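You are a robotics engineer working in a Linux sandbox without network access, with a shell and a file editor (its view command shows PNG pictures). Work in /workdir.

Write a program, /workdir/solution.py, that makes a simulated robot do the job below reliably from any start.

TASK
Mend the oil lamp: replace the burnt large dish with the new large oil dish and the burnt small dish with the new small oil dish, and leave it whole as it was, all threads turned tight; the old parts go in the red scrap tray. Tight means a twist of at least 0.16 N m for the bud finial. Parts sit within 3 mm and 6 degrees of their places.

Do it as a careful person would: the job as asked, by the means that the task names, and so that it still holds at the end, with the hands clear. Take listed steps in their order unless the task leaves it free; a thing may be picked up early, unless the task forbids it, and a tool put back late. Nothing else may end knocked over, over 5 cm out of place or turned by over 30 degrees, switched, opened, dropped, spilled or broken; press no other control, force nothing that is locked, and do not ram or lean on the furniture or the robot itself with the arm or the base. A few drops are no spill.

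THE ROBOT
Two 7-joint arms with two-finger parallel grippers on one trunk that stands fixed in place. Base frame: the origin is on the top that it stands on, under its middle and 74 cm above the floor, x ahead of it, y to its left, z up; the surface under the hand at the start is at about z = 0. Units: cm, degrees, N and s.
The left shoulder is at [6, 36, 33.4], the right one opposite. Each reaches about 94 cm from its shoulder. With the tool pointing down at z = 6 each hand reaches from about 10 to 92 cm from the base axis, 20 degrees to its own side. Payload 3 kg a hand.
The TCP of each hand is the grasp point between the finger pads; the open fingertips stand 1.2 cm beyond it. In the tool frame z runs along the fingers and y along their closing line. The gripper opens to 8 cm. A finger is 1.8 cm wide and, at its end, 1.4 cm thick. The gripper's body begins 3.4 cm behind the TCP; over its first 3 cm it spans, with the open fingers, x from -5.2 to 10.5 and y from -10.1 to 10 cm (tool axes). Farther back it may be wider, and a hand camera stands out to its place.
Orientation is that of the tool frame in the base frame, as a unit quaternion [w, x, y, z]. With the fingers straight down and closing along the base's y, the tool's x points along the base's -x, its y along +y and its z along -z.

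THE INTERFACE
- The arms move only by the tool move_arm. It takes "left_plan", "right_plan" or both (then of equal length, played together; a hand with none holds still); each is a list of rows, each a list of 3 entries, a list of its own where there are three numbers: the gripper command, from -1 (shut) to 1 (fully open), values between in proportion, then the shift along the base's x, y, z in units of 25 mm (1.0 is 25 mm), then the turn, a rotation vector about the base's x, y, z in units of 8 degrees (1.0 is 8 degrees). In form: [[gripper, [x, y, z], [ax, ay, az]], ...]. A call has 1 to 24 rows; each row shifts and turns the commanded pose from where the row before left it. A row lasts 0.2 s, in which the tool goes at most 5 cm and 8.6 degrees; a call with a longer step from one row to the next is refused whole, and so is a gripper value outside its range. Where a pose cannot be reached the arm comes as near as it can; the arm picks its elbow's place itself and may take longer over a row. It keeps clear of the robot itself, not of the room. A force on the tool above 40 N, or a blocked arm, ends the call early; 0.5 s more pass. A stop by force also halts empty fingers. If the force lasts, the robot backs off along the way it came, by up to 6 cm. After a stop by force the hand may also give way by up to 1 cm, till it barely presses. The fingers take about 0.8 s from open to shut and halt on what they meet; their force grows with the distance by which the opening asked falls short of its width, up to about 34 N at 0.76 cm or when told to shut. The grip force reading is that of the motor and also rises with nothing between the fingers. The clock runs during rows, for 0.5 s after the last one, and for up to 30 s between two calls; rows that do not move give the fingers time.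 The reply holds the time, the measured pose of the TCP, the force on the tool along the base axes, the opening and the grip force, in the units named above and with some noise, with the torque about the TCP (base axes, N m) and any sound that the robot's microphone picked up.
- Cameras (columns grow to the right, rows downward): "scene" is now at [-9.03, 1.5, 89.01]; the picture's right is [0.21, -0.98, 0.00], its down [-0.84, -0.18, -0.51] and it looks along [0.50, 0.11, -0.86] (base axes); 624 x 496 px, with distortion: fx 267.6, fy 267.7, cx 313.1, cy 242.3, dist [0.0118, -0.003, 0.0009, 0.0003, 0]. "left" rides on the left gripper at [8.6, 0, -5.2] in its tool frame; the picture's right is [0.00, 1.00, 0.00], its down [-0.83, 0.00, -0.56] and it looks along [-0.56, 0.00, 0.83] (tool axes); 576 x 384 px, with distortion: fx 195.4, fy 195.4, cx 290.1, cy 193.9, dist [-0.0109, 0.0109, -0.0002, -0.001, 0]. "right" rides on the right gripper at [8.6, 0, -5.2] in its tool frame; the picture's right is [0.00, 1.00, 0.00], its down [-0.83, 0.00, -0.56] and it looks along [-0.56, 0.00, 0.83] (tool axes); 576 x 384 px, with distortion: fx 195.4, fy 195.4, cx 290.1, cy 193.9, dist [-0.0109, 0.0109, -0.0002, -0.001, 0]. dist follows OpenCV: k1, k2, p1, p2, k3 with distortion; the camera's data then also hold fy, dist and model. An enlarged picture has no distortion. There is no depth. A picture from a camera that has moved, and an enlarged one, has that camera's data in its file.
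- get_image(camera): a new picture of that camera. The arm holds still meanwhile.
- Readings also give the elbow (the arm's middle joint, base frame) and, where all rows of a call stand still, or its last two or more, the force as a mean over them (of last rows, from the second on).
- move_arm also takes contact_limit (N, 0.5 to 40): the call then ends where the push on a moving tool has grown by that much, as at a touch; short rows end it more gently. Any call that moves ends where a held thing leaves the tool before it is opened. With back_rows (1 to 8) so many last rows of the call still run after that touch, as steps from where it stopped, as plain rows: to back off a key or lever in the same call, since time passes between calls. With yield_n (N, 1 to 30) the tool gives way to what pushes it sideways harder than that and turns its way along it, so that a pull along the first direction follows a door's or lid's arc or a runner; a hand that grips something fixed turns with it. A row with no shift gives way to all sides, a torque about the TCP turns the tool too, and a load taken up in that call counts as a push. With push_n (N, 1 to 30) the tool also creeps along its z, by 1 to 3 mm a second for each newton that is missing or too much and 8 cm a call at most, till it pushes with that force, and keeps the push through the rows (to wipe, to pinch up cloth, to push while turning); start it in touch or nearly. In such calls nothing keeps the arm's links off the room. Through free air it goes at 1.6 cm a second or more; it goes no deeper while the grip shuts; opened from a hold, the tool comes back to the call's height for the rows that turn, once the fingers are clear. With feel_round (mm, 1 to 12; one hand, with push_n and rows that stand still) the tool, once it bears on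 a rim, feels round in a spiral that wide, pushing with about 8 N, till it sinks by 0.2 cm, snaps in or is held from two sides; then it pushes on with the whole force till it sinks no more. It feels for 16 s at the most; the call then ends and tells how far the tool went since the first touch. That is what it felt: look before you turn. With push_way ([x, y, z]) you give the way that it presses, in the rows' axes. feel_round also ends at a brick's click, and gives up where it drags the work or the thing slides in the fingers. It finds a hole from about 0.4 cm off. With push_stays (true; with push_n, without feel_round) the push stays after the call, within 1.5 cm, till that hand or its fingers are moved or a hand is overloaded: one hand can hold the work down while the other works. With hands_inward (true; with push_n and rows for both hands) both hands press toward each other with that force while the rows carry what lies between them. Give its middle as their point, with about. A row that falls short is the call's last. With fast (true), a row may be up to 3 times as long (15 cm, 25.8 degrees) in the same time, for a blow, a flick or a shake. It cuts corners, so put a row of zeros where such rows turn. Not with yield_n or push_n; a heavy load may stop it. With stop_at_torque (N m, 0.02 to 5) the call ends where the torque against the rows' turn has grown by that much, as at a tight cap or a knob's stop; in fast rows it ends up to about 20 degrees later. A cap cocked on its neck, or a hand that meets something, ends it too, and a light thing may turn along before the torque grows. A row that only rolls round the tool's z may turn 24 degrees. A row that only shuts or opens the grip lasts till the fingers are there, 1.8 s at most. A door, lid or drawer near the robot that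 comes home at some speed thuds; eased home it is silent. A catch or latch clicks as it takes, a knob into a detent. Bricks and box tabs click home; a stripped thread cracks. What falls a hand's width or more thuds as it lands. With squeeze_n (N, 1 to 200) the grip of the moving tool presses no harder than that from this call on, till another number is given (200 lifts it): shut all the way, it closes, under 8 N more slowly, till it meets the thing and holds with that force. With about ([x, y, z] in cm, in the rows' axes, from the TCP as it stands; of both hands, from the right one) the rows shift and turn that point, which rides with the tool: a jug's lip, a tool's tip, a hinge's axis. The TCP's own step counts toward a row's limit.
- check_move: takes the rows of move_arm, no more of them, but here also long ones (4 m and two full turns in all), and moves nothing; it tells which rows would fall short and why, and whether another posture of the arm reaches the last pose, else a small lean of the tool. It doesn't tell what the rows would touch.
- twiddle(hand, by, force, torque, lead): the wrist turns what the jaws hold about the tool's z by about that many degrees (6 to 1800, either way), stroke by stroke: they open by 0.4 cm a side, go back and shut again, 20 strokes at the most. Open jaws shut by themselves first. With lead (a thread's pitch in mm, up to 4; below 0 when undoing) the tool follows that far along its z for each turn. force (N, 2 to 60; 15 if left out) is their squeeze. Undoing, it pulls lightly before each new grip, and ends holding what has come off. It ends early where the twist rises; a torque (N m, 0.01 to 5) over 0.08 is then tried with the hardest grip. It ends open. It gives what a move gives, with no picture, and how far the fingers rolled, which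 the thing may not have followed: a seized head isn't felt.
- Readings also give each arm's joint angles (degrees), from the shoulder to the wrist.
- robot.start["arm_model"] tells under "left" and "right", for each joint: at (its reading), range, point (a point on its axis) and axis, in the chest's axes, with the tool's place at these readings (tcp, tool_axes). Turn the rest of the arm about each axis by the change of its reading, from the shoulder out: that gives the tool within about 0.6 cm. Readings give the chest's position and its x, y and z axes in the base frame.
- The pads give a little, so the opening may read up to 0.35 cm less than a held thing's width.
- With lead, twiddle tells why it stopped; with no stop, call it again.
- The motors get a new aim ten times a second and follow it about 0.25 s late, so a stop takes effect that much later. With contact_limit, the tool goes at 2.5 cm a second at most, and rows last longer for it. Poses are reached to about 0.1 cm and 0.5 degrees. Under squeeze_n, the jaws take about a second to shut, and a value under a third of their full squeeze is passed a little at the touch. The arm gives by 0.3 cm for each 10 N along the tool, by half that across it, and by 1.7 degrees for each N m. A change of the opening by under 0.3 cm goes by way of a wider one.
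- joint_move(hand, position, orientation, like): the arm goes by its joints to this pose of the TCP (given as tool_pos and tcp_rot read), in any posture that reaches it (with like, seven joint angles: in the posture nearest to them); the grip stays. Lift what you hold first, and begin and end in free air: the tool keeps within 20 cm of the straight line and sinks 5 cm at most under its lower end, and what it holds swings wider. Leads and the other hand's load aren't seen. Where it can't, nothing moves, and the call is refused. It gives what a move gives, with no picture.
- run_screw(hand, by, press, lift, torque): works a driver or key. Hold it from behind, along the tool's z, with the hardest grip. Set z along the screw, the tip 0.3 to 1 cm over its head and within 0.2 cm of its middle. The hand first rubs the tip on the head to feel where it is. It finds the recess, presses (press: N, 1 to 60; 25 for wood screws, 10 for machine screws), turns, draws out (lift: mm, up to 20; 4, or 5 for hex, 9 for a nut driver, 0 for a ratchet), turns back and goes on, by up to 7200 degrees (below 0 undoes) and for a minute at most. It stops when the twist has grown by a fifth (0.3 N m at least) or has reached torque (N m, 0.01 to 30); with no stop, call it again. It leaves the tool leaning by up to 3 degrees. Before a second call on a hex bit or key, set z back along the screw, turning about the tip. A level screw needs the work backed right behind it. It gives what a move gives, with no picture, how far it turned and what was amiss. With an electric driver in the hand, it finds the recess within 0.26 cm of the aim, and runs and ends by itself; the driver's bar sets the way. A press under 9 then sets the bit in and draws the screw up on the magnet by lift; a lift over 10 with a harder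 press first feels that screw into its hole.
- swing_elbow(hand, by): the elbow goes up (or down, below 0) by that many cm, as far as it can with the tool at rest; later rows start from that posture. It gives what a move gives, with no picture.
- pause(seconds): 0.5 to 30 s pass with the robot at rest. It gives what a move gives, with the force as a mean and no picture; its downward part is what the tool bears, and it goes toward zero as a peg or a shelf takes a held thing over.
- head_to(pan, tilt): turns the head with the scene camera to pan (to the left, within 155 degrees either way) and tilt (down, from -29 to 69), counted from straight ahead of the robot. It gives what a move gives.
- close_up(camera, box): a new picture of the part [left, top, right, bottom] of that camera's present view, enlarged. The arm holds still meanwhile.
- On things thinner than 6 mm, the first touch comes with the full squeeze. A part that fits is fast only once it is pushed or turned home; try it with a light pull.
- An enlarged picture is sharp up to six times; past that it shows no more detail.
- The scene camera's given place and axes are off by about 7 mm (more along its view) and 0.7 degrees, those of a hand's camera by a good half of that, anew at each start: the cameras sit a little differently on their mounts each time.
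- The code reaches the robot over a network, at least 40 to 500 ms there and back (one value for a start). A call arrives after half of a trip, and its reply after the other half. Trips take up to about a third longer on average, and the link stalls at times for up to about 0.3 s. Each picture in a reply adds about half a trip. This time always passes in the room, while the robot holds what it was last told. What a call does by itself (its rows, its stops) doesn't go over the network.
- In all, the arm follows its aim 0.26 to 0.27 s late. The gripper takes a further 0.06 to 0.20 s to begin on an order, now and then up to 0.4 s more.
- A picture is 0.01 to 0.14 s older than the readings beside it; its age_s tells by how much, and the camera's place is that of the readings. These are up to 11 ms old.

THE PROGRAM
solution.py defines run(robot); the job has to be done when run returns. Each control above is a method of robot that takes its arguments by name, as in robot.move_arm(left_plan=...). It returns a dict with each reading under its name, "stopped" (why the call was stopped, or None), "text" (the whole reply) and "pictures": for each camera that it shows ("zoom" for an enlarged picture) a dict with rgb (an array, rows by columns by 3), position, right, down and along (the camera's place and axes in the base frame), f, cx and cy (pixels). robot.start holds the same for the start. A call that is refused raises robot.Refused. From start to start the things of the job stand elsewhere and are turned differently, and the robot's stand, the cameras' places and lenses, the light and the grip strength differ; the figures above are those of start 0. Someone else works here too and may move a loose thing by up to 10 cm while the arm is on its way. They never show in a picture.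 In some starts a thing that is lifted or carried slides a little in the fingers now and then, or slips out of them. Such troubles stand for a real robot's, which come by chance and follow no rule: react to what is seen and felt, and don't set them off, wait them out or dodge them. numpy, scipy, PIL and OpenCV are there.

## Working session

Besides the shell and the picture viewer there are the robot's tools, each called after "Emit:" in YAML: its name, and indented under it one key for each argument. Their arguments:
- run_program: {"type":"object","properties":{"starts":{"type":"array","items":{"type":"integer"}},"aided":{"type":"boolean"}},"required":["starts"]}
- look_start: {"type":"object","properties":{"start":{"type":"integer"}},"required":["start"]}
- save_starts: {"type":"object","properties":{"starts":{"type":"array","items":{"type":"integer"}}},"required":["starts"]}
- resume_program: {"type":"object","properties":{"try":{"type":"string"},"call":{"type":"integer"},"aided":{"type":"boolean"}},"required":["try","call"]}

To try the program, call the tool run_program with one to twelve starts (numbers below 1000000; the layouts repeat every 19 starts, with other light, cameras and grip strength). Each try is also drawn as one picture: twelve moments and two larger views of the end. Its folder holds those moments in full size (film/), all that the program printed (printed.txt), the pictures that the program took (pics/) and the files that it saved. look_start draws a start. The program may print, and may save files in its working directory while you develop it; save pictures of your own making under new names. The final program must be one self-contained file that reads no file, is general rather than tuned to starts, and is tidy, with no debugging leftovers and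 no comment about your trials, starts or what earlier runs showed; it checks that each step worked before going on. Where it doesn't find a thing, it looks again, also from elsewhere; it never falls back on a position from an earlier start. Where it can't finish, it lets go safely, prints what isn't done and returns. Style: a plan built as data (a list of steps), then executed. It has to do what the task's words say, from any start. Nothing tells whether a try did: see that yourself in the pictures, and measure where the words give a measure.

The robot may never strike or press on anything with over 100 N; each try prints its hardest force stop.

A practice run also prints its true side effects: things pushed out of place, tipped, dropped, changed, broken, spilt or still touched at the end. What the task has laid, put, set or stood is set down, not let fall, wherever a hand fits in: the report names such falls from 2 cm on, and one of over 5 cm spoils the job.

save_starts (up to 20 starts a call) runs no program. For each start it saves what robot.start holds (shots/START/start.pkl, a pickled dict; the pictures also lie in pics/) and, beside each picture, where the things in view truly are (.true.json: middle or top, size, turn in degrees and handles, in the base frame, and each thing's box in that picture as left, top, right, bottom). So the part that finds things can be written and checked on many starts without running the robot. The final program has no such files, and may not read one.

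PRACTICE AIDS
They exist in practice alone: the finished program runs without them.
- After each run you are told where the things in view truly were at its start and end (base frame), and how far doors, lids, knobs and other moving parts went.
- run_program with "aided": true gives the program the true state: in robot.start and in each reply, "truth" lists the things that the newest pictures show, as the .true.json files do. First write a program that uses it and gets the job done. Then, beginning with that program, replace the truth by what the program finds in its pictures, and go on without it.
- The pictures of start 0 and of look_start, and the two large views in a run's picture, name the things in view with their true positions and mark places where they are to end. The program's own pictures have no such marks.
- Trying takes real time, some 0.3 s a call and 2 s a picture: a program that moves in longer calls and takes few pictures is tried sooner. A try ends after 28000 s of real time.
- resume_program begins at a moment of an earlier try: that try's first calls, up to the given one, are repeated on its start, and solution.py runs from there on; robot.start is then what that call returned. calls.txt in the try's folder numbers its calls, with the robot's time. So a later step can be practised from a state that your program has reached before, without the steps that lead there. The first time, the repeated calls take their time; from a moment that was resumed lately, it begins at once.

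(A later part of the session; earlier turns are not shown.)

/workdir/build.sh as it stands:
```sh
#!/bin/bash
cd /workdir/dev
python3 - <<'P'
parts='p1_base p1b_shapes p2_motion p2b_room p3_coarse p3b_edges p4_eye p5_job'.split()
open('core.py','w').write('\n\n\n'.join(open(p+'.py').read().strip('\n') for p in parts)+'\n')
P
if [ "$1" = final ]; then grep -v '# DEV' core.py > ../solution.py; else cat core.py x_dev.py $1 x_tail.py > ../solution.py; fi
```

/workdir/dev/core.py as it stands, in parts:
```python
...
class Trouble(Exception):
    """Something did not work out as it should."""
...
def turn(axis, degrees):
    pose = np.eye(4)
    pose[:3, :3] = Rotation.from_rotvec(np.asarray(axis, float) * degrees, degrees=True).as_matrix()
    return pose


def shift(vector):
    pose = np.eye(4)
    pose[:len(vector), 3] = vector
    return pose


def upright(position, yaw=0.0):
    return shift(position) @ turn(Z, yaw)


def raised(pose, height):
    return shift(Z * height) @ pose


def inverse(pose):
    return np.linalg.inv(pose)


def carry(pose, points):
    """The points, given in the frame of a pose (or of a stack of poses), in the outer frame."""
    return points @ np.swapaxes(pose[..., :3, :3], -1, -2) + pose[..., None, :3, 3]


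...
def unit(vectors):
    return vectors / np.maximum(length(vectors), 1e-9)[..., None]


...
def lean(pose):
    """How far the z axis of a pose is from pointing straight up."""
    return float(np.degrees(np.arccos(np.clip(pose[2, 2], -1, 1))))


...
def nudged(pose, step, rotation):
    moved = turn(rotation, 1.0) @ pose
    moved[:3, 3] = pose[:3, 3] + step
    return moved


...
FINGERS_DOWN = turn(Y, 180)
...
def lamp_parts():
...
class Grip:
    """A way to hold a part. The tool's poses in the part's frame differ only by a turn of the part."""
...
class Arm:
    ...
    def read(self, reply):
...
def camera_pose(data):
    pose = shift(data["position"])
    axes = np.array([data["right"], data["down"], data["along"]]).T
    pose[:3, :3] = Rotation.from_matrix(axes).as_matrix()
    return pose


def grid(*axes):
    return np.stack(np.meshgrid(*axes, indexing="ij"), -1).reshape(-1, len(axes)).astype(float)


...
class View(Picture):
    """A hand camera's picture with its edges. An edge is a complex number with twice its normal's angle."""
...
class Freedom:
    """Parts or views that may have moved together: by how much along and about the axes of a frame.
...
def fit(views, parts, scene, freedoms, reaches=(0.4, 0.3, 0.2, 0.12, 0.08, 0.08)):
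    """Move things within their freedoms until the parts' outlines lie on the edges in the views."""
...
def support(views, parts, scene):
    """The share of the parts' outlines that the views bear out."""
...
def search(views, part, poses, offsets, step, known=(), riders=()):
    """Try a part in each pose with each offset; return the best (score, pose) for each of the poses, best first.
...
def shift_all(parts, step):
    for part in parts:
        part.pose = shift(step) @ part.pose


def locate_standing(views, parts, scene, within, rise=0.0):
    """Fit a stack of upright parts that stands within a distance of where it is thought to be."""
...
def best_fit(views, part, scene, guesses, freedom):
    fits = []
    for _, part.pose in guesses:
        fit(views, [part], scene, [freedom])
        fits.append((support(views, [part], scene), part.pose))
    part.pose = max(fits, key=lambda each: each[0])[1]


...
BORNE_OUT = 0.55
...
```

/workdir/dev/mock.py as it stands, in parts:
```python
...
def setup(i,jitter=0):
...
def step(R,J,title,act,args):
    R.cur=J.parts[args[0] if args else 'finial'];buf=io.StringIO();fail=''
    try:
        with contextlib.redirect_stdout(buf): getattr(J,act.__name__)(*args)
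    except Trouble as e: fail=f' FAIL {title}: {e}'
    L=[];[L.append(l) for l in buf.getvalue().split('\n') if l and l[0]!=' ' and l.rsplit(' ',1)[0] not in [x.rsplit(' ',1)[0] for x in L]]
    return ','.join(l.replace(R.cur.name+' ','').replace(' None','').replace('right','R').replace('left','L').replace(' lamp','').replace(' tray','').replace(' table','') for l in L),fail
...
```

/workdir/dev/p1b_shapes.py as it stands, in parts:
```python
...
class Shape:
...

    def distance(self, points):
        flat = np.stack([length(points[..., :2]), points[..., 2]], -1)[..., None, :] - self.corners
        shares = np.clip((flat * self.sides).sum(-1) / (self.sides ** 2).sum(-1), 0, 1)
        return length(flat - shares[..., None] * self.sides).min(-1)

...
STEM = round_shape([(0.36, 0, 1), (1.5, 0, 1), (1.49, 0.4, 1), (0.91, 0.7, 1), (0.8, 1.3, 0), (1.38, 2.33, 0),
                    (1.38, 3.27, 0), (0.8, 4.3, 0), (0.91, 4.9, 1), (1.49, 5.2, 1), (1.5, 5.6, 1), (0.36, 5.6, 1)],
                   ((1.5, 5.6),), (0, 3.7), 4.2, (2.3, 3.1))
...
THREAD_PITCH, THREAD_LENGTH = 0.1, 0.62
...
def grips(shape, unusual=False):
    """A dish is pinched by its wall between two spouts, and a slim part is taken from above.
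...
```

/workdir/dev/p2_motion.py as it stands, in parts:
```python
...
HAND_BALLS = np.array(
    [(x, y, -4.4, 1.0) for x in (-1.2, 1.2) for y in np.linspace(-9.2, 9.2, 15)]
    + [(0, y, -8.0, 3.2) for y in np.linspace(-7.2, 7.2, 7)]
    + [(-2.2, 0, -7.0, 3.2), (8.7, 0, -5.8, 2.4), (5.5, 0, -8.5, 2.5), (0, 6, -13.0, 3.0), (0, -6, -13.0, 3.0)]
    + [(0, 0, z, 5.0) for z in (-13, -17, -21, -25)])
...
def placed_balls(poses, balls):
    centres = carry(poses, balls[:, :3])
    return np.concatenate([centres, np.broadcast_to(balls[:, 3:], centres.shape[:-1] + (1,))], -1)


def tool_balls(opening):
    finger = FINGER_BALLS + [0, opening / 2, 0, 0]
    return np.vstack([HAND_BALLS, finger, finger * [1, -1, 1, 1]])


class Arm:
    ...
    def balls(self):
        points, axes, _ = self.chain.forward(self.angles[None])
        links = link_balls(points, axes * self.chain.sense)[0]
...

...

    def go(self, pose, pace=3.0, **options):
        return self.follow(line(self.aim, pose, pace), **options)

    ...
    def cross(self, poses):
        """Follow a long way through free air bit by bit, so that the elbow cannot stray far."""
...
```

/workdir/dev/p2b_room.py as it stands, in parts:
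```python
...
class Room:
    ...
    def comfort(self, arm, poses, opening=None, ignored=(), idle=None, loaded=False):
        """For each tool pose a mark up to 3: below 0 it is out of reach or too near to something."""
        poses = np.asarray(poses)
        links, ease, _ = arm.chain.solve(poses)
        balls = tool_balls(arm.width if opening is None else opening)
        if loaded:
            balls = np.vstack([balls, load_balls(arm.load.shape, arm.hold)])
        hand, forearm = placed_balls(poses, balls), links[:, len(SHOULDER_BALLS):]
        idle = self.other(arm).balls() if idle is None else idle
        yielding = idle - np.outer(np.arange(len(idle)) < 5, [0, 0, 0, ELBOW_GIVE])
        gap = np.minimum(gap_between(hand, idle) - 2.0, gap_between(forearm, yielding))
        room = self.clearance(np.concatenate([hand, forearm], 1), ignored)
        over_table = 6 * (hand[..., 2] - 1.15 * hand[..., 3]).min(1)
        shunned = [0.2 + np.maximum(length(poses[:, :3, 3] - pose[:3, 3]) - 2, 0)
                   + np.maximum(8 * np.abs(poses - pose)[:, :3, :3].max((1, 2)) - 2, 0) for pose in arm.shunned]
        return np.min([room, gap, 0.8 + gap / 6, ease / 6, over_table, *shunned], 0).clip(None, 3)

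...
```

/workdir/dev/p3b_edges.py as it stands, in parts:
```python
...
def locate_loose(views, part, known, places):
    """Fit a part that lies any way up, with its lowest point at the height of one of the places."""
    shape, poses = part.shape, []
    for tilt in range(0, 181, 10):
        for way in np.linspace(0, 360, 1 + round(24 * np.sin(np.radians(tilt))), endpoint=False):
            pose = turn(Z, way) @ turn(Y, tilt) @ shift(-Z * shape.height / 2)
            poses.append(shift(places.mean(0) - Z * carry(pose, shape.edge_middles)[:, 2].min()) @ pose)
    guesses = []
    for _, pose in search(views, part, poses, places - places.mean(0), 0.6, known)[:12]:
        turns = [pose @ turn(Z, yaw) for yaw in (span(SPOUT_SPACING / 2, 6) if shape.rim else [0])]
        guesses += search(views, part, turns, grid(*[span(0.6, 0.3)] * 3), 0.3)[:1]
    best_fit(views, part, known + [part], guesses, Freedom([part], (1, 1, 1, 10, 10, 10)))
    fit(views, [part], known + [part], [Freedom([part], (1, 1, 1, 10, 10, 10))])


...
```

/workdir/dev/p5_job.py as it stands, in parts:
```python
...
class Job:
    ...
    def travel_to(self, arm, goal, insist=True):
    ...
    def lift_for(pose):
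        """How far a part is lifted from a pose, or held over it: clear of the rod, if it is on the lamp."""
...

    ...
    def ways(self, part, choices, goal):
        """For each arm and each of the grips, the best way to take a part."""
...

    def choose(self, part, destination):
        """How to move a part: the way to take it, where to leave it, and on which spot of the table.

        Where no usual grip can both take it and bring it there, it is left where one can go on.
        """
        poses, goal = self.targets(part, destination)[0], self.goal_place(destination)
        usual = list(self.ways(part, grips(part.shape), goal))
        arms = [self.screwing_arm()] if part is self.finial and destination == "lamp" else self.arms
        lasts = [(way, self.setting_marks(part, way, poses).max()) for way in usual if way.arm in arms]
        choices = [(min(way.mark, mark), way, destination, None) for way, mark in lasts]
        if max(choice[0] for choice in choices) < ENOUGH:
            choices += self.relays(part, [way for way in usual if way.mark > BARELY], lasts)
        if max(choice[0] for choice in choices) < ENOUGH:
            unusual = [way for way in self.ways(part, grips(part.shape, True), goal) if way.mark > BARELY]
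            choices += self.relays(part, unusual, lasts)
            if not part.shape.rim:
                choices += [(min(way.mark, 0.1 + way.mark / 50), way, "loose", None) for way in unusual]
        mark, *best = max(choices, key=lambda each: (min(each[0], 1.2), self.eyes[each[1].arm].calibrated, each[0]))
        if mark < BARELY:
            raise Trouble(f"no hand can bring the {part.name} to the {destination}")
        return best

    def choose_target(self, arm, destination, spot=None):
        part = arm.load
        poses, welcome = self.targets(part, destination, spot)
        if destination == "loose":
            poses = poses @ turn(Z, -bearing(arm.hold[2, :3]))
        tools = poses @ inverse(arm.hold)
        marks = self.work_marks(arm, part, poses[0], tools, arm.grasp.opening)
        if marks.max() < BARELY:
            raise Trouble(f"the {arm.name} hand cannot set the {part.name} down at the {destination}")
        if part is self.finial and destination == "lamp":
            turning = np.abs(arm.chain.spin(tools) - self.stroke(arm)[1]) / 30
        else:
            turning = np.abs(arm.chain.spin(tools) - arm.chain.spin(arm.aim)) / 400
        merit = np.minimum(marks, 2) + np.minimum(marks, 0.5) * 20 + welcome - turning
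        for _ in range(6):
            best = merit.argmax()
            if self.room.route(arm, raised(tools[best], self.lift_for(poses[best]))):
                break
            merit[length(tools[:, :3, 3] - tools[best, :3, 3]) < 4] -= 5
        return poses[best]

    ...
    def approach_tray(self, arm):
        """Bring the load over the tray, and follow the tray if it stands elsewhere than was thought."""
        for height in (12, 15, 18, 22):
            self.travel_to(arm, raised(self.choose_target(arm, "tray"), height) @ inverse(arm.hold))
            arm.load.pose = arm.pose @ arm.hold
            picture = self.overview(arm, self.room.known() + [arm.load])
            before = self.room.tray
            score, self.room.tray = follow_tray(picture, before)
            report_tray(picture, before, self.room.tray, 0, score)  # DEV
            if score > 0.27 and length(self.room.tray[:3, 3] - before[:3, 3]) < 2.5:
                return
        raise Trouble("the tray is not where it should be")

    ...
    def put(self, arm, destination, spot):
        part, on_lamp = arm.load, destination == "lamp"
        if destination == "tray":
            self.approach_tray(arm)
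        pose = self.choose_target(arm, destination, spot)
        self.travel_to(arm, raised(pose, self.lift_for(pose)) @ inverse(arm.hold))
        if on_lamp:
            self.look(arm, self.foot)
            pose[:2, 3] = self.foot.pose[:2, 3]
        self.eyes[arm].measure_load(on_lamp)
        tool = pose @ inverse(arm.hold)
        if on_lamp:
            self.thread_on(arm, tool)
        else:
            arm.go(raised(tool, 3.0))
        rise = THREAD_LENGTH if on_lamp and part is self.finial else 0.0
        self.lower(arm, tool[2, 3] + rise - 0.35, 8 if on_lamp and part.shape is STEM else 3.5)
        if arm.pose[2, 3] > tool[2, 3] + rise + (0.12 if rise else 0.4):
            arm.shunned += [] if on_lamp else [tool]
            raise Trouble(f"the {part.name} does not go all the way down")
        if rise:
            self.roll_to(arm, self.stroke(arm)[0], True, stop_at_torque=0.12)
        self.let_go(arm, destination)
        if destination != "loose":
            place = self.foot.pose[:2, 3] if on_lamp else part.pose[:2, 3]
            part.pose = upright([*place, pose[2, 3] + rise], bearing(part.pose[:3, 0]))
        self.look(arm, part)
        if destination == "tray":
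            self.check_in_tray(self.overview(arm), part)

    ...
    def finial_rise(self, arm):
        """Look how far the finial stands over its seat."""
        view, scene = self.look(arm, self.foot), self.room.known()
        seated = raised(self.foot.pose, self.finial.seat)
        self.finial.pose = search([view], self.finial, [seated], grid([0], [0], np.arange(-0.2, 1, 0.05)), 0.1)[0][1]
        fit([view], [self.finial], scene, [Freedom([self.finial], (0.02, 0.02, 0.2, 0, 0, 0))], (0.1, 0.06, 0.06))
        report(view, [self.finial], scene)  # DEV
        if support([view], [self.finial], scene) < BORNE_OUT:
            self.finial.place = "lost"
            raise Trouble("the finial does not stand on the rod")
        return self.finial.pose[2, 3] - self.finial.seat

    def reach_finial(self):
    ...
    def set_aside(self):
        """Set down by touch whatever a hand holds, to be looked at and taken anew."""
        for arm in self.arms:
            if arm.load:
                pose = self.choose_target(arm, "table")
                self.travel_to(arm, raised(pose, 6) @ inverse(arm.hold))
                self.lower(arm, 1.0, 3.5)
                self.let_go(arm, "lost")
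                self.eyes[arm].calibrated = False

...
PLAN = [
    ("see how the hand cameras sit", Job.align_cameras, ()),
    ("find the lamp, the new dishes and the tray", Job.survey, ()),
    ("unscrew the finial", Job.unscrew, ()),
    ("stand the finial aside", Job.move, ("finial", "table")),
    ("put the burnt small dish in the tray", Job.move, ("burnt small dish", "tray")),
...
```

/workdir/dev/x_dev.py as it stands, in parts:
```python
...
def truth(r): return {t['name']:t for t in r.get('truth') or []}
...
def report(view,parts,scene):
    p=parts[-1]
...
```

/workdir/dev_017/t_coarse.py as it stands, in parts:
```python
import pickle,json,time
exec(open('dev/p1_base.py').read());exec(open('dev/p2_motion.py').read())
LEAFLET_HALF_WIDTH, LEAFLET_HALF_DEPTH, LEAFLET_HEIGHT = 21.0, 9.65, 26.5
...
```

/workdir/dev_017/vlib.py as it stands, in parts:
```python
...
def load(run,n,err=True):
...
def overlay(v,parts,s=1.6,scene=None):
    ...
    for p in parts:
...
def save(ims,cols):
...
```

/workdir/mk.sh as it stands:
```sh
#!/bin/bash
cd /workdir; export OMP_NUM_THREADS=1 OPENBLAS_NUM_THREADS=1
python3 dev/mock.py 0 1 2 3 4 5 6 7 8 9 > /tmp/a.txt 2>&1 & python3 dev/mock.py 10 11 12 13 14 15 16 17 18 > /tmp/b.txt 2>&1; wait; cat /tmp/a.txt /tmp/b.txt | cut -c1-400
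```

View /workdir/pics/m.png

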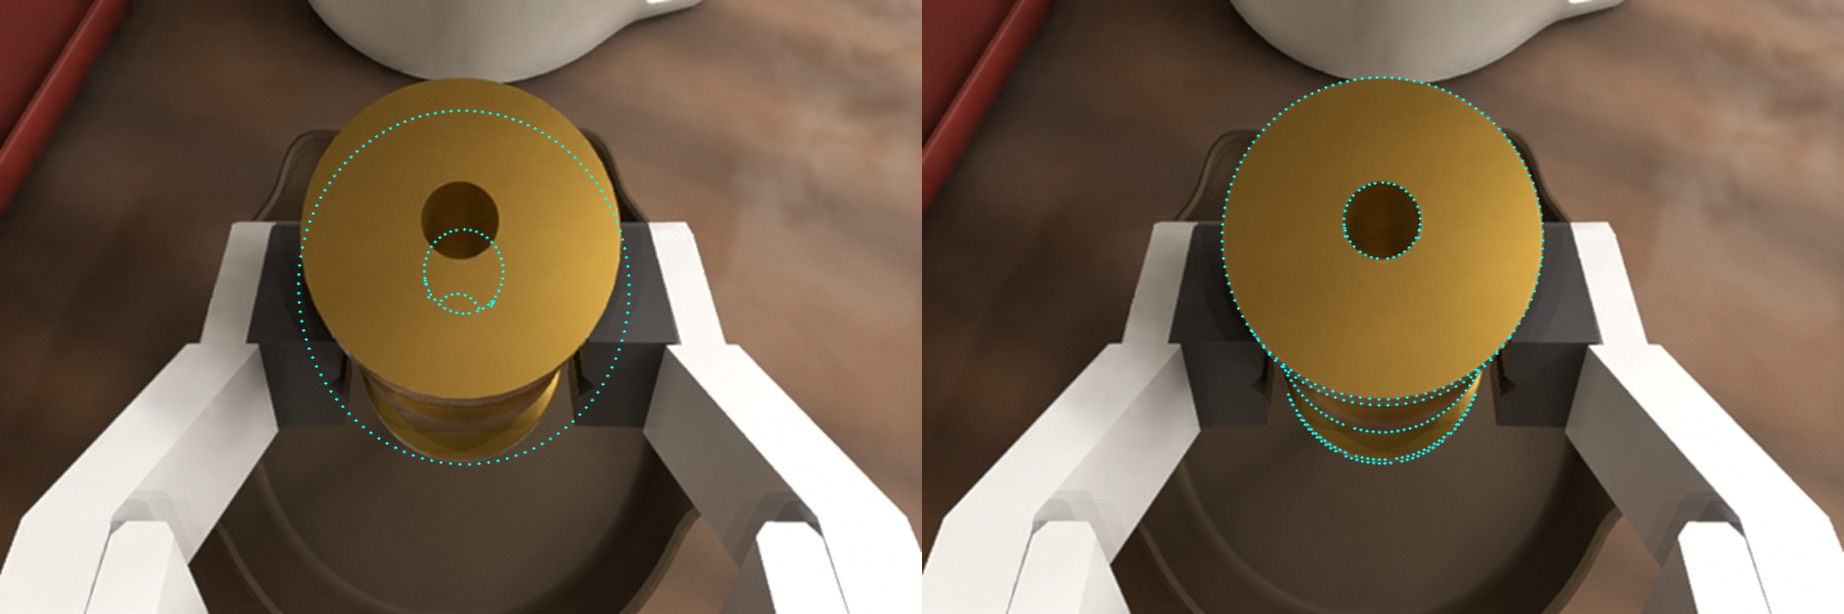

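```bash
cd /workdir && grep -n -B8 -A14 "^Trouble" runs/035_start1004/log.txt | cut -c1-150; ls runs/034_start1001/pics/*.png | xargs -n1 basename | tr '\n' ' '; python3 - <<'E'
import glob,numpy as np,cv2
from PIL import Image
F=sorted(glob.glob('/workdir/runs/034_start1001/pics/*.png'))[-30:]
ims=[]
for f in F:
    im=cv2.resize(np.array(Image.open(f).convert('RGB')),(300,200),interpolation=cv2.INTER_AREA);cv2.putText(im,f.split('/')[-1][:3],(4,16),0,.6,(255,255,0),2);ims.append(im)
Image.fromarray(np.vstack([np.hstack(ims[i:i+6]) for i in range(0,30,6)])).save('/workdir/pics/m.png')
E
```

```text
240-   v59 finial table sup 0.83 0.83 err [0.02 0.03 0.  ] lean 0.0/0
241-   at grip F [0.  0.1 0.2] w 3.63 
242-   v60 finial hand sup 0.87 0.87 err [ 0.02 -0.05 -0.03] lean 1.4/0
243-   v61 new small dish lamp sup 0.83 0.80 err [0.02 0.07 0.  ] lean 0.0/0
244-   v62 finial hand sup 0.91 0.91 err [-0.11 -0.08 -0.1 ] lean 0.5/1 BIG
245-   v63 finial hand sup 0.92 0.92 err [-0.09 -0.07 -0.08] lean 0.9/1
246-   STOP left 785.1 stopped in row 4 (left hand): the force on the tool changed by as much as was asked; the commanded pose now lies on the row's l
247-   lower 0.55 F [-0.1 -0.1 -1.1] w 2.44 : the force on the tool changed 
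248:Trouble: the finial does not go all the way down
249-   posture left 787.6 [ 21. -31.  19.] [ 33.  50.  57.  91. -45.  64. -58.] -> [ 77.  33.   0.  93.   1.  53. -82.] None
250-   posture left 788.8 [ 21. -31.  19.] [ 33.  50.  57.  91. -45.  64. -58.] -> [ 77.  33.   0.  93.   1.  53. -83.] None
251-   v64 new small dish lamp sup 0.85 0.82 err [-0.   -0.04  0.  ] lean 0.0/0
252-   v65 finial hand sup 0.89 0.89 err [-0.04 -0.1   0.01] lean 1.7/1
253-   v66 finial hand sup 0.90 0.90 err [-0.01 -0.09  0.02] lean 1.2/1
254-   STOP left 798.1 stopped in row 6 (left hand): the force on the tool changed by as much as was asked; the commanded pose now lies on the row's l
255-   lower 0.35 F [ 1.2 -2.9 -2.3] w 2.44 : the force on the tool changed 
256-   v67 finial lamp sup 0.87 0.76 err [-0.01  0.05  0.02] lean 0.0/0
257-   posture left 802.9 [ 21. -31.  19.] [  30.   55.   64.   89.  -50.   69. -104.] -> [  77.   33.    0.   92.    1.   55. -131.] None
258-   posture left 804.7 [ 21. -31.  19.] [  30.   54.   64.   90.  -51.   69. -104.] -> [  77.   33.    0.   93.   -0.   55. -130.] None
259-   v68 finial lamp sup 0.87 0.75 err [0.01 0.03 0.02] lean 0.0/0
260-   v68 finial lamp sup 0.75 0.75 err [-0.01  0.05 -0.03] lean 0.0/0
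261-   do 0.57 F [ 3.2 -0.6 -1.2] w 2.4 
262-   do 0.55 F [ 3.3 -3.9 -0.1] w 2.43 
000_left.png 000_right.png 000_scene.png 002_left.png 004_right.png 009_scene.png 016_zoom.png 021_zoom.png 027_zoom.png 032_zoom.png 035_zoom.png 107_zoom.png 111_zoom.png 116_zoom.png 125_zoom.png 135_zoom.png 138_right.png 141_zoom.png 146_zoom.png 147_right.png 154_zoom.png 161_zoom.png 165_zoom.png 170_zoom.png 177_zoom.png 187_zoom.png 190_right.png 192_zoom.png 198_zoom.png 199_right.png 207_zoom.png 210_zoom.png 219_zoom.png 223_zoom.png 224_zoom.png 225_zoom.png 236_zoom.png 244_zoom.png 251_zoom.png 253_zoom.png 254_zoom.png 255_zoom.png 271_zoom.png 272_zoom.png 273_zoom.png 282_zoom.png 285_zoom.png 287_zoom.png 293_zoom.png 296_zoom.png 297_zoom.png 298_zoom.png 308_zoom.png 312_zoom.png 321_zoom.png 325_zoom.png 326_zoom.png 327_zoom.png 338_zoom.png 340_zoom.png 392_zoom.png 399_scene.png 405_zoom.png 409_zoom.png 414_zoom.png 418_zoom.png 421_zoom.png 432_zoom.png 438_scene.png 
```

View /workdir/pics/m.png

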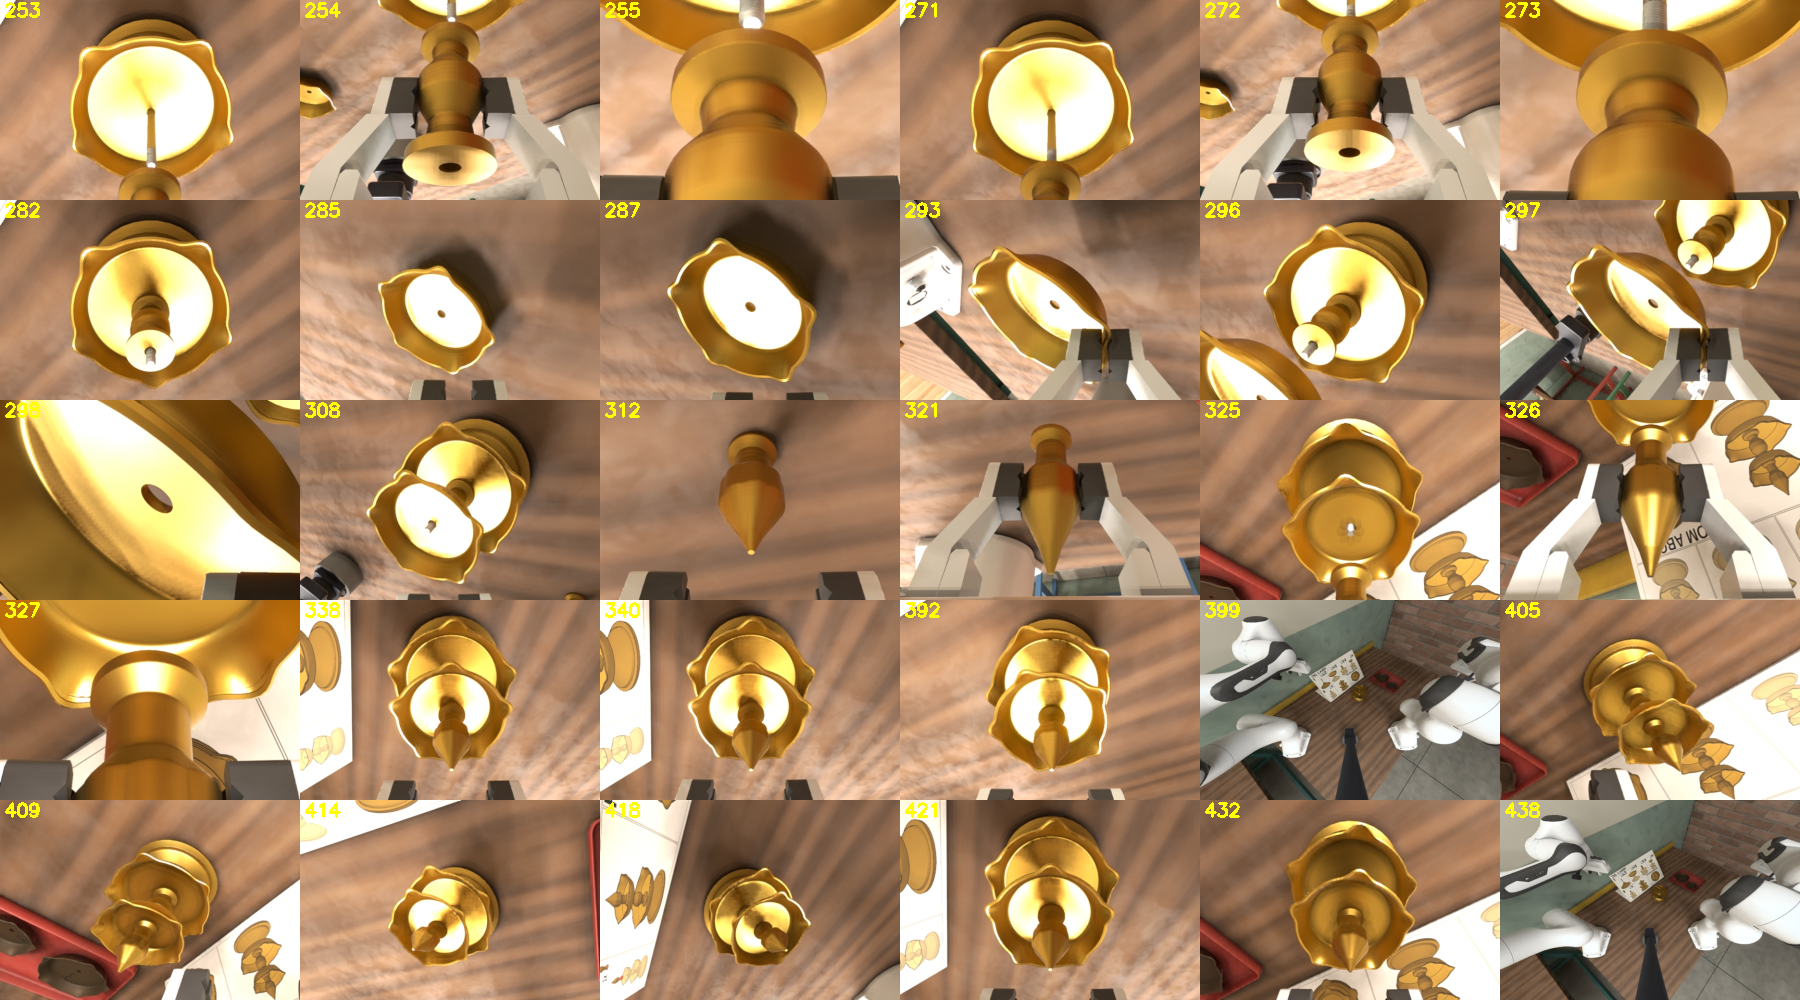

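```bash
cd /workdir && for k in "finial lamp" "stem lamp" "finial table" "stem table" "finial hand" "stem hand" "new small dish lamp" "new large dish lamp" "burnt small dish tray" "burnt large dish tray" "burnt small dish lamp" "burnt large dish lamp" "dish hand" "dish table"; do echo -n "$k: "; cat runs/0{2[6-9],3[0-5]}*/log.txt 2>/dev/null | grep " $k sup" | sed 's/.*sup [0-9.]* //' | cut -d' ' -f1 | sort -n | awk '{a[NR]=$1}END{print NR, a[1],a[2],a[3],a[4],a[5],a[6],"..",a[int(NR/10)],a[int(NR/2)]}'; done
cat > /tmp/h2.py <<'E'
exec(open('/workdir/dev/vlib.py').read())
import json
v,parts=None,None
L=[l for l in open('/workdir/runs/035_start1001/log.txt') if 'finial lamp' in l];print(*L)
n=int(L[-1].split()[0][1:]);v0,_=load('035_start1001',n)
n2=int(L[-5].split()[0][1:]);_,parts=load('035_start1001',n2);print([p.name for p in parts])
j=json.load(open('/workdir/runs/034_start1001/pics/392_zoom.json'));j['rgb']=np.array(Image.open('/workdir/runs/034_start1001/pics/392_zoom.png').convert('RGB'))
tool=camera_pose(j)@inverse(camera_pose(v0.d['pic']))@v0.tool
v=View(j,tool,3.6);v.pose=v.pose@v0.d['error']
for p in parts:p.measured=True
f=parts[-1];f.pose[2,3]=f.seat
locate_standing([v],parts,parts,1.2);print(support([v],parts,parts),support([v],[f],parts));a=overlay(v,[f],scene=parts)
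f.pose=search([v],f,[raised(parts[0].pose,f.seat)],grid([0],[0],np.arange(-.2,1,.05)),.1)[0][1];print(f.pose[:3,3])
fit([v],[f],parts,[Freedom([f],(.02,.02,.2,0,0,0))],(.1,.06,.06));print(f.pose[:3,3],support([v],[f],parts))
save([a,overlay(v,[f],scene=parts)],2)
E
OPENBLAS_NUM_THREADS=1 python3 /tmp/h2.py
```

```text
finial lamp: 248 0.62 0.63 0.63 0.64 0.64 0.65 .. 0.71 0.81
stem lamp: 101 0.83 0.84 0.84 0.85 0.86 0.86 .. 0.87 0.91
finial table: 62 0.77 0.80 0.82 0.82 0.82 0.82 .. 0.82 0.85
stem table: 69 0.06 0.87 0.91 0.91 0.91 0.91 .. 0.91 0.95
finial hand: 157 0.82 0.83 0.84 0.84 0.84 0.84 .. 0.86 0.89
stem hand: 159 0.80 0.81 0.82 0.83 0.83 0.83 .. 0.86 0.93
new small dish lamp: 63 0.66 0.70 0.73 0.74 0.77 0.79 .. 0.79 0.83
new large dish lamp: 62 0.70 0.71 0.71 0.71 0.72 0.73 .. 0.73 0.81
burnt small dish tray: 31 0.70 0.73 0.78 0.79 0.79 0.80 .. 0.78 0.83
burnt large dish tray: 33 0.54 0.60 0.64 0.76 0.80 0.80 .. 0.64 0.82
burnt small dish lamp: 31 0.74 0.74 0.74 0.76 0.76 0.76 .. 0.74 0.80
burnt large dish lamp: 31 0.76 0.78 0.79 0.80 0.81 0.81 .. 0.79 0.85
dish hand: 341 0.68 0.71 0.72 0.72 0.74 0.75 .. 0.79 0.85
dish table: 150 0.19 0.29 0.30 0.31 0.33 0.34 .. 0.77 0.84
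   v3 finial lamp sup 0.82 0.78 err [0.02 0.04 0.  ] lean 0.0/0
    v7 finial lamp sup 0.88 0.87 err [-0.05  0.    0.  ] lean 0.0/0
    v7 finial lamp sup 0.83 0.83 err [-0.01 -0.01  0.06] lean 0.0/0
    v51 finial lamp sup 0.86 0.68 err [0.02 0.02 0.12] lean 0.0/0
    v52 finial lamp sup 0.87 0.71 err [ 0.02 -0.    0.12] lean 0.0/0
    v52 finial lamp sup 0.66 0.66 err [0.03 0.03 0.07] lean 0.0/0
    v53 finial lamp sup 0.86 0.72 err [ 0.01 -0.01  0.07] lean 0.0/0
    v53 finial lamp sup 0.72 0.72 err [0.01 0.01 0.06] lean 0.0/0

['foot', 'new large dish', 'stem', 'new small dish', 'finial']
0.8435235315982047 0.6774874301855112
[39.71 -9.87 10.4 ]
[39.71 -9.87 10.43] 0.508398395777719
```

View /workdir/pics/m.png

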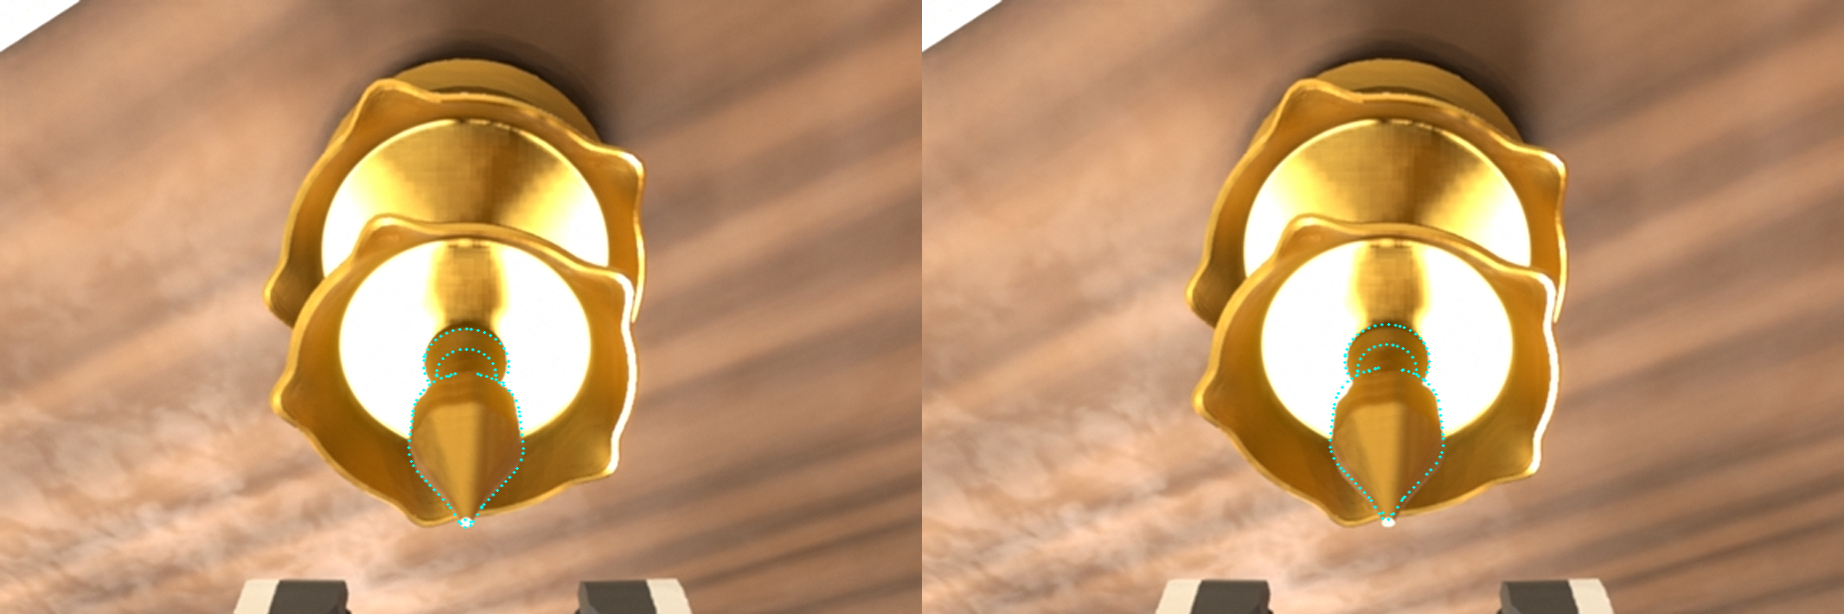

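```bash
cd /workdir && cat > /tmp/h3.py <<'E'
exec(open('/workdir/dev/vlib.py').read())
R=[]
for d in sorted(glob.glob('/workdir/runs/0[23]*/log.txt')):
    run=d.split('/')[-2]
    if run<'024': continue
    L=[l for l in open(d) if ' lamp sup' in l];seen=set();stack=None
    for l in L:
        n=int(l.split()[0][1:])
        if n in seen: continue
        seen.add(n)
        try: v,parts=load(run,n)
        except Exception: continue
        if len(parts)>1: stack=parts;continue
        if parts[0].name!='finial' or stack is None: continue
        f=parts[0];scene=[p for p in stack if p.name!='finial']+[f]
        t=v.truth.get('bud finial')
        if not t: continue
        shift_all(scene[:-1],[*(f.pose-scene[0].pose)[:2,3],0])
        tz=t['centre'][2]-2.9;old=f.pose[2,3]-tz;s0=support([v],[f],scene)
        seated=upright([*f.pose[:2,3],f.seat])
        best_fit([v],f,scene,[(0,raised(seated,r)) for r in (0,.3,.6)],Freedom([f],(.02,.02,.1,0,0,0)))
        a=f.pose[2,3]-tz;s1=support([v],[f],scene)
        rs=np.arange(0,.9,.04);S=[]
        for r in rs: f.pose=raised(seated,r);S.append(support([v],[f],scene))
        b=rs[np.argmax(S)]+f.seat-tz
        R.append((tz-f.seat,old,a,b,s0,s1,max(S)))
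R=np.array(R);print(len(R))
for sel in (R[:,0]<.2,R[:,0]>=.2):
    print(sel.sum());print(np.percentile(R[sel],[0,3,50,97,100],axis=0))
E
OPENBLAS_NUM_THREADS=1 python3 /tmp/h3.py
```

```text
93
62
[[ 0.   -0.2  -0.03  0.    0.63  0.73  0.73]
 [ 0.   -0.04 -0.02  0.    0.72  0.73  0.74]
 [ 0.    0.02  0.03  0.    0.84  0.85  0.85]
 [ 0.    0.06  0.08  0.04  0.91  0.91  0.9 ]
 [ 0.    0.08  0.13  0.08  0.92  0.92  0.93]]
31
[[ 0.5  -0.03 -0.07 -0.04  0.62  0.64  0.63]
 [ 0.5  -0.02 -0.06 -0.04  0.64  0.66  0.64]
 [ 0.5   0.04  0.02  0.02  0.75  0.77  0.77]
 [ 0.6   0.08  0.08  0.1   0.81  0.82  0.82]
 [ 0.6   0.11  0.11  0.1   0.82  0.83  0.82]]
```

```bash
cd /workdir && grep " tray sup 0.[0-6]" runs/0[23]*/log.txt | cut -c1-170; cat > /tmp/h4.py <<'E'
exec(open('/workdir/dev/vlib.py').read())
R=[];ims=[]
for d in sorted(glob.glob('/workdir/runs/0[23]*/log.txt')):
    run=d.split('/')[-2]
    if run<'024': continue
    L=[l for l in open(d) if 'new small dish lamp sup' in l]
    for l in L[:1]:
        v,parts=load(run,int(l.split()[0][1:]));f=lamp_parts()[4];S=[]
        for r in np.arange(0,.9,.04): f.pose=raised(parts[0].pose,f.seat+r);S.append(support([v],[f],parts+[f]))
        R.append(max(S))
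    for l in open(d):
        if re.search(' tray sup 0.[0-6]',l):
            v,parts=load(run,int(l.split()[0][1:]));ims.append(overlay(v,parts,1))
print(np.sort(R));save(ims[:6],3)
E
OPENBLAS_NUM_THREADS=1 python3 /tmp/h4.py
```

```text
runs/029_start14/log.txt:   v24 burnt large dish tray sup 0.54 0.54 err [-0.1  -0.57  0.4 ] lean 0.0/0 BIG
runs/029_start14/log.txt:   v25 burnt large dish tray sup 0.64 0.64 err [-0.01 -0.53  0.4 ] lean 0.0/0 BIG
runs/029_start14/log.txt:   v26 burnt large dish tray sup 0.60 0.60 err [-0.1  -0.58  0.4 ] lean 0.0/0 BIG
[0.09 0.09 0.1  0.1  0.1  0.1  0.11 0.12 0.12 0.12 0.13 0.14 0.14 0.14 0.15 0.15 0.16 0.16 0.17 0.17 0.17 0.19 0.2  0.2  0.21 0.21 0.21 0.21 0.23 0.24 0.25]
```

View /workdir/pics/m.png

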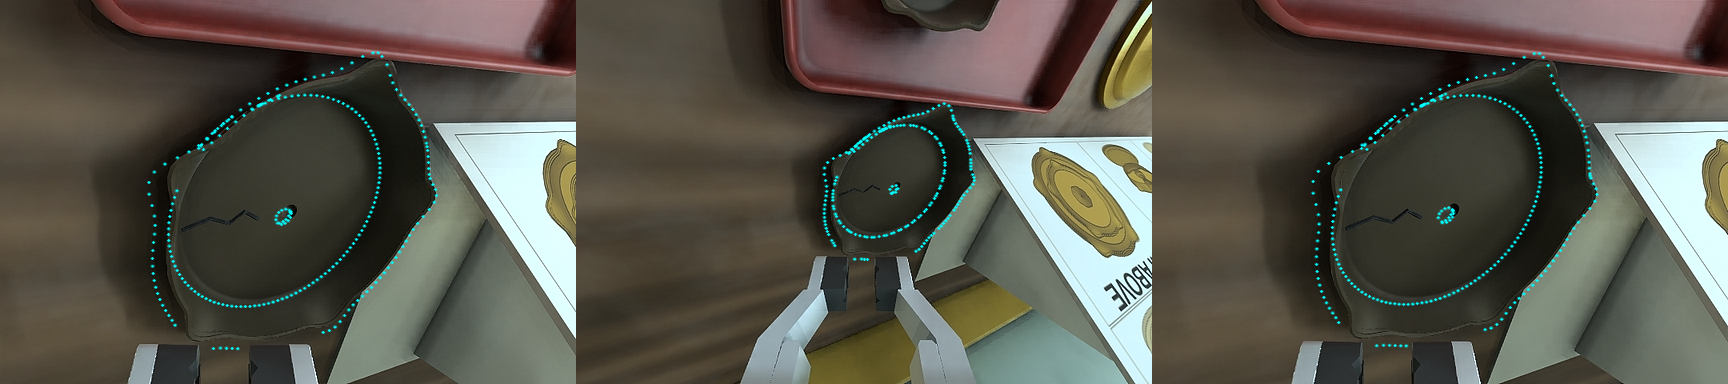

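```bash
cd /workdir/dev && python3 - <<'E'
def sub(f,a,b):
    s=open(f).read(); assert s.count(a)==1,(f,a,s.count(a)); open(f,'w').write(s.replace(a,b))
sub('p5_job.py','''        seated = raised(self.foot.pose, self.finial.seat)
        self.finial.pose = search([view], self.finial, [seated], grid([0], [0], np.arange(-0.2, 1, 0.05)), 0.1)[0][1]
        fit([view], [self.finial], scene, [Freedom([self.finial], (0.02, 0.02, 0.2, 0, 0, 0))], (0.1, 0.06, 0.06))
        report(view, [self.finial], scene)  # DEV
        if support([view], [self.finial], scene) < BORNE_OUT:
            self.finial.place = "lost"
            raise Trouble("the finial does not stand on the rod")
        return self.finial.pose[2, 3] - self.finial.seat
''','''        rises, shares = np.arange(0, THREAD_LENGTH + 0.3, 0.04), []
        for rise in rises:
            self.finial.pose = raised(self.foot.pose, self.finial.seat + rise)
            shares.append(support([view], [self.finial], scene))
        rise = rises[np.argmax(shares)]
        self.finial.pose = raised(self.foot.pose, self.finial.seat + rise)
        report(view, [self.finial], scene)  # DEV
        if max(shares) < BORNE_OUT - 0.1:       # brass stands out but faintly against brass
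            self.finial.place = "lost"
            raise Trouble("the finial does not stand on the rod")
        return rise
''')
sub('p2_motion.py','''def tool_balls(opening):''','''def over_table(balls):
    return (balls[..., 2] - 1.15 * balls[..., 3]).min(-1)


def tool_balls(opening):''')
sub('p2b_room.py','''        over_table = 6 * (hand[..., 2] - 1.15 * hand[..., 3]).min(1)
''','')
sub('p2b_room.py','ease / 6, over_table, *shunned]','ease / 6, 6 * over_table(hand), *shunned]')
sub('p2_motion.py','''    def go(self, pose, pace=3.0''','''    def setting(self, poses):
        """The tool's poses that set the load down in these poses; it leans if else the hand would meet the table."""
        pose, shape = poses.reshape(-1, 4, 4)[0], self.load.shape
        tool = pose @ inverse(self.hold)
        axis = unit(np.cross(Z, tool[:3, 2]))
        for angle in np.linspace(0, 180 - lean(tool), 30):
            leaning = nudged(pose, 0, axis * angle)
            tool = raised(leaning, shape.lowest(pose) - shape.lowest(leaning)) @ inverse(self.hold)
            if over_table(placed_balls(tool, HAND_BALLS)) > 0:
                break
        tool = raised(tool, max(0, -over_table(placed_balls(tool, tool_balls(self.grasp.opening)))))
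        return poses @ inverse(pose) @ tool

    def go(self, pose, pace=3.0''')
sub('p1b_shapes.py','''    def distance(self, points):''','''    def lowest(self, pose):
        return carry(pose, self.edge_middles)[:, 2].min()

    def distance(self, points):''')
sub('p3b_edges.py','Z * carry(pose, shape.edge_middles)[:, 2].min())','Z * shape.lowest(pose))')
sub('p5_job.py','''        tools = poses @ inverse(arm.hold)
''','''        tools = arm.setting(poses)
''')
sub('p5_job.py','''self.travel_to(arm, raised(self.choose_target(arm, "tray"), height) @ inverse(arm.hold))''','''self.travel_to(arm, raised(arm.setting(self.choose_target(arm, "tray")), height))''')
sub('p5_job.py','''self.travel_to(arm, raised(pose, self.lift_for(pose)) @ inverse(arm.hold))''','''self.travel_to(arm, raised(arm.setting(pose), self.lift_for(pose)))''')
sub('p5_job.py','''        tool = pose @ inverse(arm.hold)
''','''        tool = arm.setting(pose)
''')
sub('p5_job.py','''                pose = self.choose_target(arm, "table")
                self.travel_to(arm, raised(pose, 6) @ inverse(arm.hold))
''','''                self.travel_to(arm, raised(arm.setting(self.choose_target(arm, "table")), 6))
''')
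E
cd .. && ./build.sh && cat > /tmp/m1.py <<'E'
import sys;sys.path.insert(0,'/workdir/dev');sys.argv=sys.argv[:1]
from mock import *
for i in (16,54):
    R,J=setup(i)
    for st in PLAN[:5]: print(step(R,J,*st))
    p=J.parts['stem']
    for un in (False,True):
        for w in J.ways(p,grips(STEM,un),J.foot.pose[:3,3]):
            if w.mark>-1: print(un,w.arm.name,round(180-lean(w.pose)),round(w.pose[2,0],1),round(w.mark,2))
E
OPENBLAS_NUM_THREADS=1 python3 /tmp/m1.py
```

```text
('', '')
('', '')
('', '')
('', '')
('L [33. 18.  0.] 1.81,R 1.86', '')
False left 0 -0.0 0.28
True left 34 0.6 1.48
True left 34 -0.6 2.08
True left 62 0.9 2.09
True left 62 -0.9 -0.41
True left 90 1.0 -0.74
True right 62 0.9 1.59
True right 62 -0.9 -0.51
True right 90 1.0 0.44
('', '')
('', '')
('', '')
('', '')
('L [39.  6.  0.] 1.81,R 1.86', '')
False left 0 -0.0 0.28
True left 34 0.6 1.49
True left 34 -0.6 2.02
True left 62 0.9 2.11
True left 62 -0.9 -0.41
True right 62 0.9 1.59
True right 62 -0.9 -0.51
True right 90 1.0 0.48
```

```bash
cd /workdir/dev && python3 - <<'E'
def sub(f,a,b):
    s=open(f).read(); assert s.count(a)==1,(f,a,s.count(a)); open(f,'w').write(s.replace(a,b))
sub('p5_job.py','''        mark, *best = max(choices, key=lambda each: (min(each[0], 1.2), self.eyes[each[1].arm].calibrated, each[0]))
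''','''        mark, *best = max(choices, key=lambda choice: self.preference(part, *choice[:2]))
''')
sub('p5_job.py','''    def choose(self, part, destination):''','''    def preference(self, part, mark, way):
        """Ample room counts most, then a calibrated camera, then a hand that points down."""
        return min(mark, 1.2), self.eyes[way.arm].calibrated, mark + lean(part.pose @ way.pose) / 25

    def choose(self, part, destination):''')
E
cat x_drop.py; cat > x_lean.py <<'E'
_choose=Job.choose;FORCED=[]
def choose(s,part,dest):
    if part.name=='stem' and not FORCED:
        FORCED.append(1);slant=[70,78,90,100][int(abs(s.robot.start['left_wrist_force'][0]*10)+abs(s.robot.start['right_wrist_force'][2]*10))%4]
        spins=np.array([turn(Z,a) for a in range(0,360,10)])
        g=Grip(spins@shift([.45,0,2.95])@turn(Y,62)@turn(Z,0)@FINGERS_DOWN,4.2,STEM.thickness)
        g=Grip(spins@shift([.45,0,3.3])@turn(Y,slant)@turn(Z,0)@FINGERS_DOWN,4.2,STEM.thickness)
        w=max(s.ways(part,[g],s.foot.pose[:3,3]),key=lambda w:w.mark);print('FORCED slant',slant,w.mark)
        if w.mark>0: return w,'table',None
    return _choose(s,part,dest)
Job.choose=choose
del PLAN[6:]
E
cd .. && ./build.sh && ./mk.sh
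```

```text
DROPS={298.4: [('finial', 0, 12), ('stem', 1, -12)], 324.1: [('stem', 0, 2), ('finial', 1, -4)], 285.8: [('finial', 0, 2), ('stem', 0, 12)], 312.3: [('stem', 1, 0), ('finial', 1, 0)], 263.7: [('new large dish', 1, -4), ('new small dish', 1, -5)], 260.8: [('burnt small dish', 0, 3), ('burnt large dish', 0, 6)]}
_travel=Job.travel_to
def travel_to(self,arm,goal,insist=True):
    D=DROPS.get(round(self.robot.start['pictures']['scene']['f'],1),[])
    if arm.load and self.foot.pose is not None:
        home=length(goal[:2,3]-self.foot.pose[:2,3])<8
        for d in D:
            if d[0]==arm.load.name and d[1]==home:
                D.remove(d);way=self.room.route(arm,goal);P=np.array([(p@arm.hold)[:2,3] for p in way])
                k=np.argmax(length(P-P[0])>=d[2]) if d[2]>=0 else np.argmax(length(P-P[-1])<=-d[2])
                print('   FORCED DROP',d)
                if k: arm.follow(way[:k+1])
                arm.set_jaws(arm.width+2.5);arm.rest(3);arm.set_jaws(0)
                break
    _travel(self,arm,goal,insist)
Job.travel_to=travel_to
0:L 2.92|R 0.56|R 2.59|L 1.24|R 1.94|R 1.5,L 0.67|R 2.01 leaf 0.8/0 side 64 T=388 e1
1:R 3.0|L 3.0|R 3.0|L 1.86|L 1.94|R 1.49|L 1.87 leaf 0.5/-1 side 108 T=341 e6
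2:R 3.0|L 3.0|R 3.0|L 1.66|L 1.15|L 1.86|L 1.87 leaf 0.8/-1 side 110 T=312 e7
3:R 3.0|L 3.0|R 3.0|L 1.86|L 2.31|L 1.86|L 2.97 leaf 0.9/-0 side 93 T=304 e9
4:R 3.0|L 2.53|R 1.48|L 1.86|L 1.93|R 1.86|L 2.47 leaf 1.4/-1 side 105 T=369 e4
5:R 1.17|L 2.14|R 1.35|L [33.  9.  0.] 1.95,L 1.76|L 0.98|L 1.86|L 2.01 leaf 1.3/-2 side 99 T=322 e5
6:R 2.28|L 2.18|R 2.06|L 1.86|L 2.54|L 1.86|L 1.89 leaf 2.8/2 side 105 T=308 e5
7:R 2.59|L 2.58|R 2.68|L 1.86|L 2.15|R 1.86|L 2.13 leaf 0.5/2 side 87 T=373 e5
8:R 1.8|L 2.09|R 0.97|L 1.86|L 2.09|L 1.86|L 1.9 leaf 3.8/-11 side 107 T=306 e5
9:R 3.0|L 2.68|R 1.57|L 1.86|L 1.93|L 1.86|L 2.01 leaf 0.4/-3 side 90 T=323 e4
10:L 2.89|L 2.0|L 3.0|L 1.86|L 1.59|R 1.86|L 3.0 leaf 0.3/-0 side 76 T=316 e7
11:R 3.0|L 3.0|R 3.0|L 1.86|L 2.29|L 1.86|L 2.13 leaf 1.1/-1 side 93 T=316 e7
12:L 3.0|L 2.42|R 3.0|L 1.86|L 2.02|L 1.86|L 2.23 leaf 0.6/1 side 67 T=309 e9
13:R 3.0|L 3.0|R 2.45|L 1.86|L 2.3|L 1.36|L 3.0 leaf 0.8/-0 side 106 T=319 e2
14:R 2.65|L 1.43|R 1.72|L 1.86|L 2.6|L 1.86|L 2.01 leaf 1.4/1 side 101 T=307 e8
15:L [30.  9.  0.] 2.53,R 1.86|L 1.89|R 0.62|L 1.86|L 2.13|L 1.86|L 2.2 leaf 0.4/1 side 99 T=349 e3
16:L [33. 18.  0.] 1.77,R 1.86|L [42.  0.  0.] 1.48|L [36. 18.  0.] 2.05,R 1.86|L 1.86,R [36. 18.  0.] 1.21|L 1.56|L 1.86|L 2.19 leaf 0.5/-1 side 96 T=466 e6
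17:R 1.91|L 2.03|R 1.05|L 1.86|L 1.98|L 1.86|L 2.01 leaf 0.8/2 side 98 T=318 e2
18:R 0.7|L 2.17|R 1.27|L 1.86|L 2.1|L 1.86|L 2.2 leaf 0.3/1 side 97 T=320 e4
```

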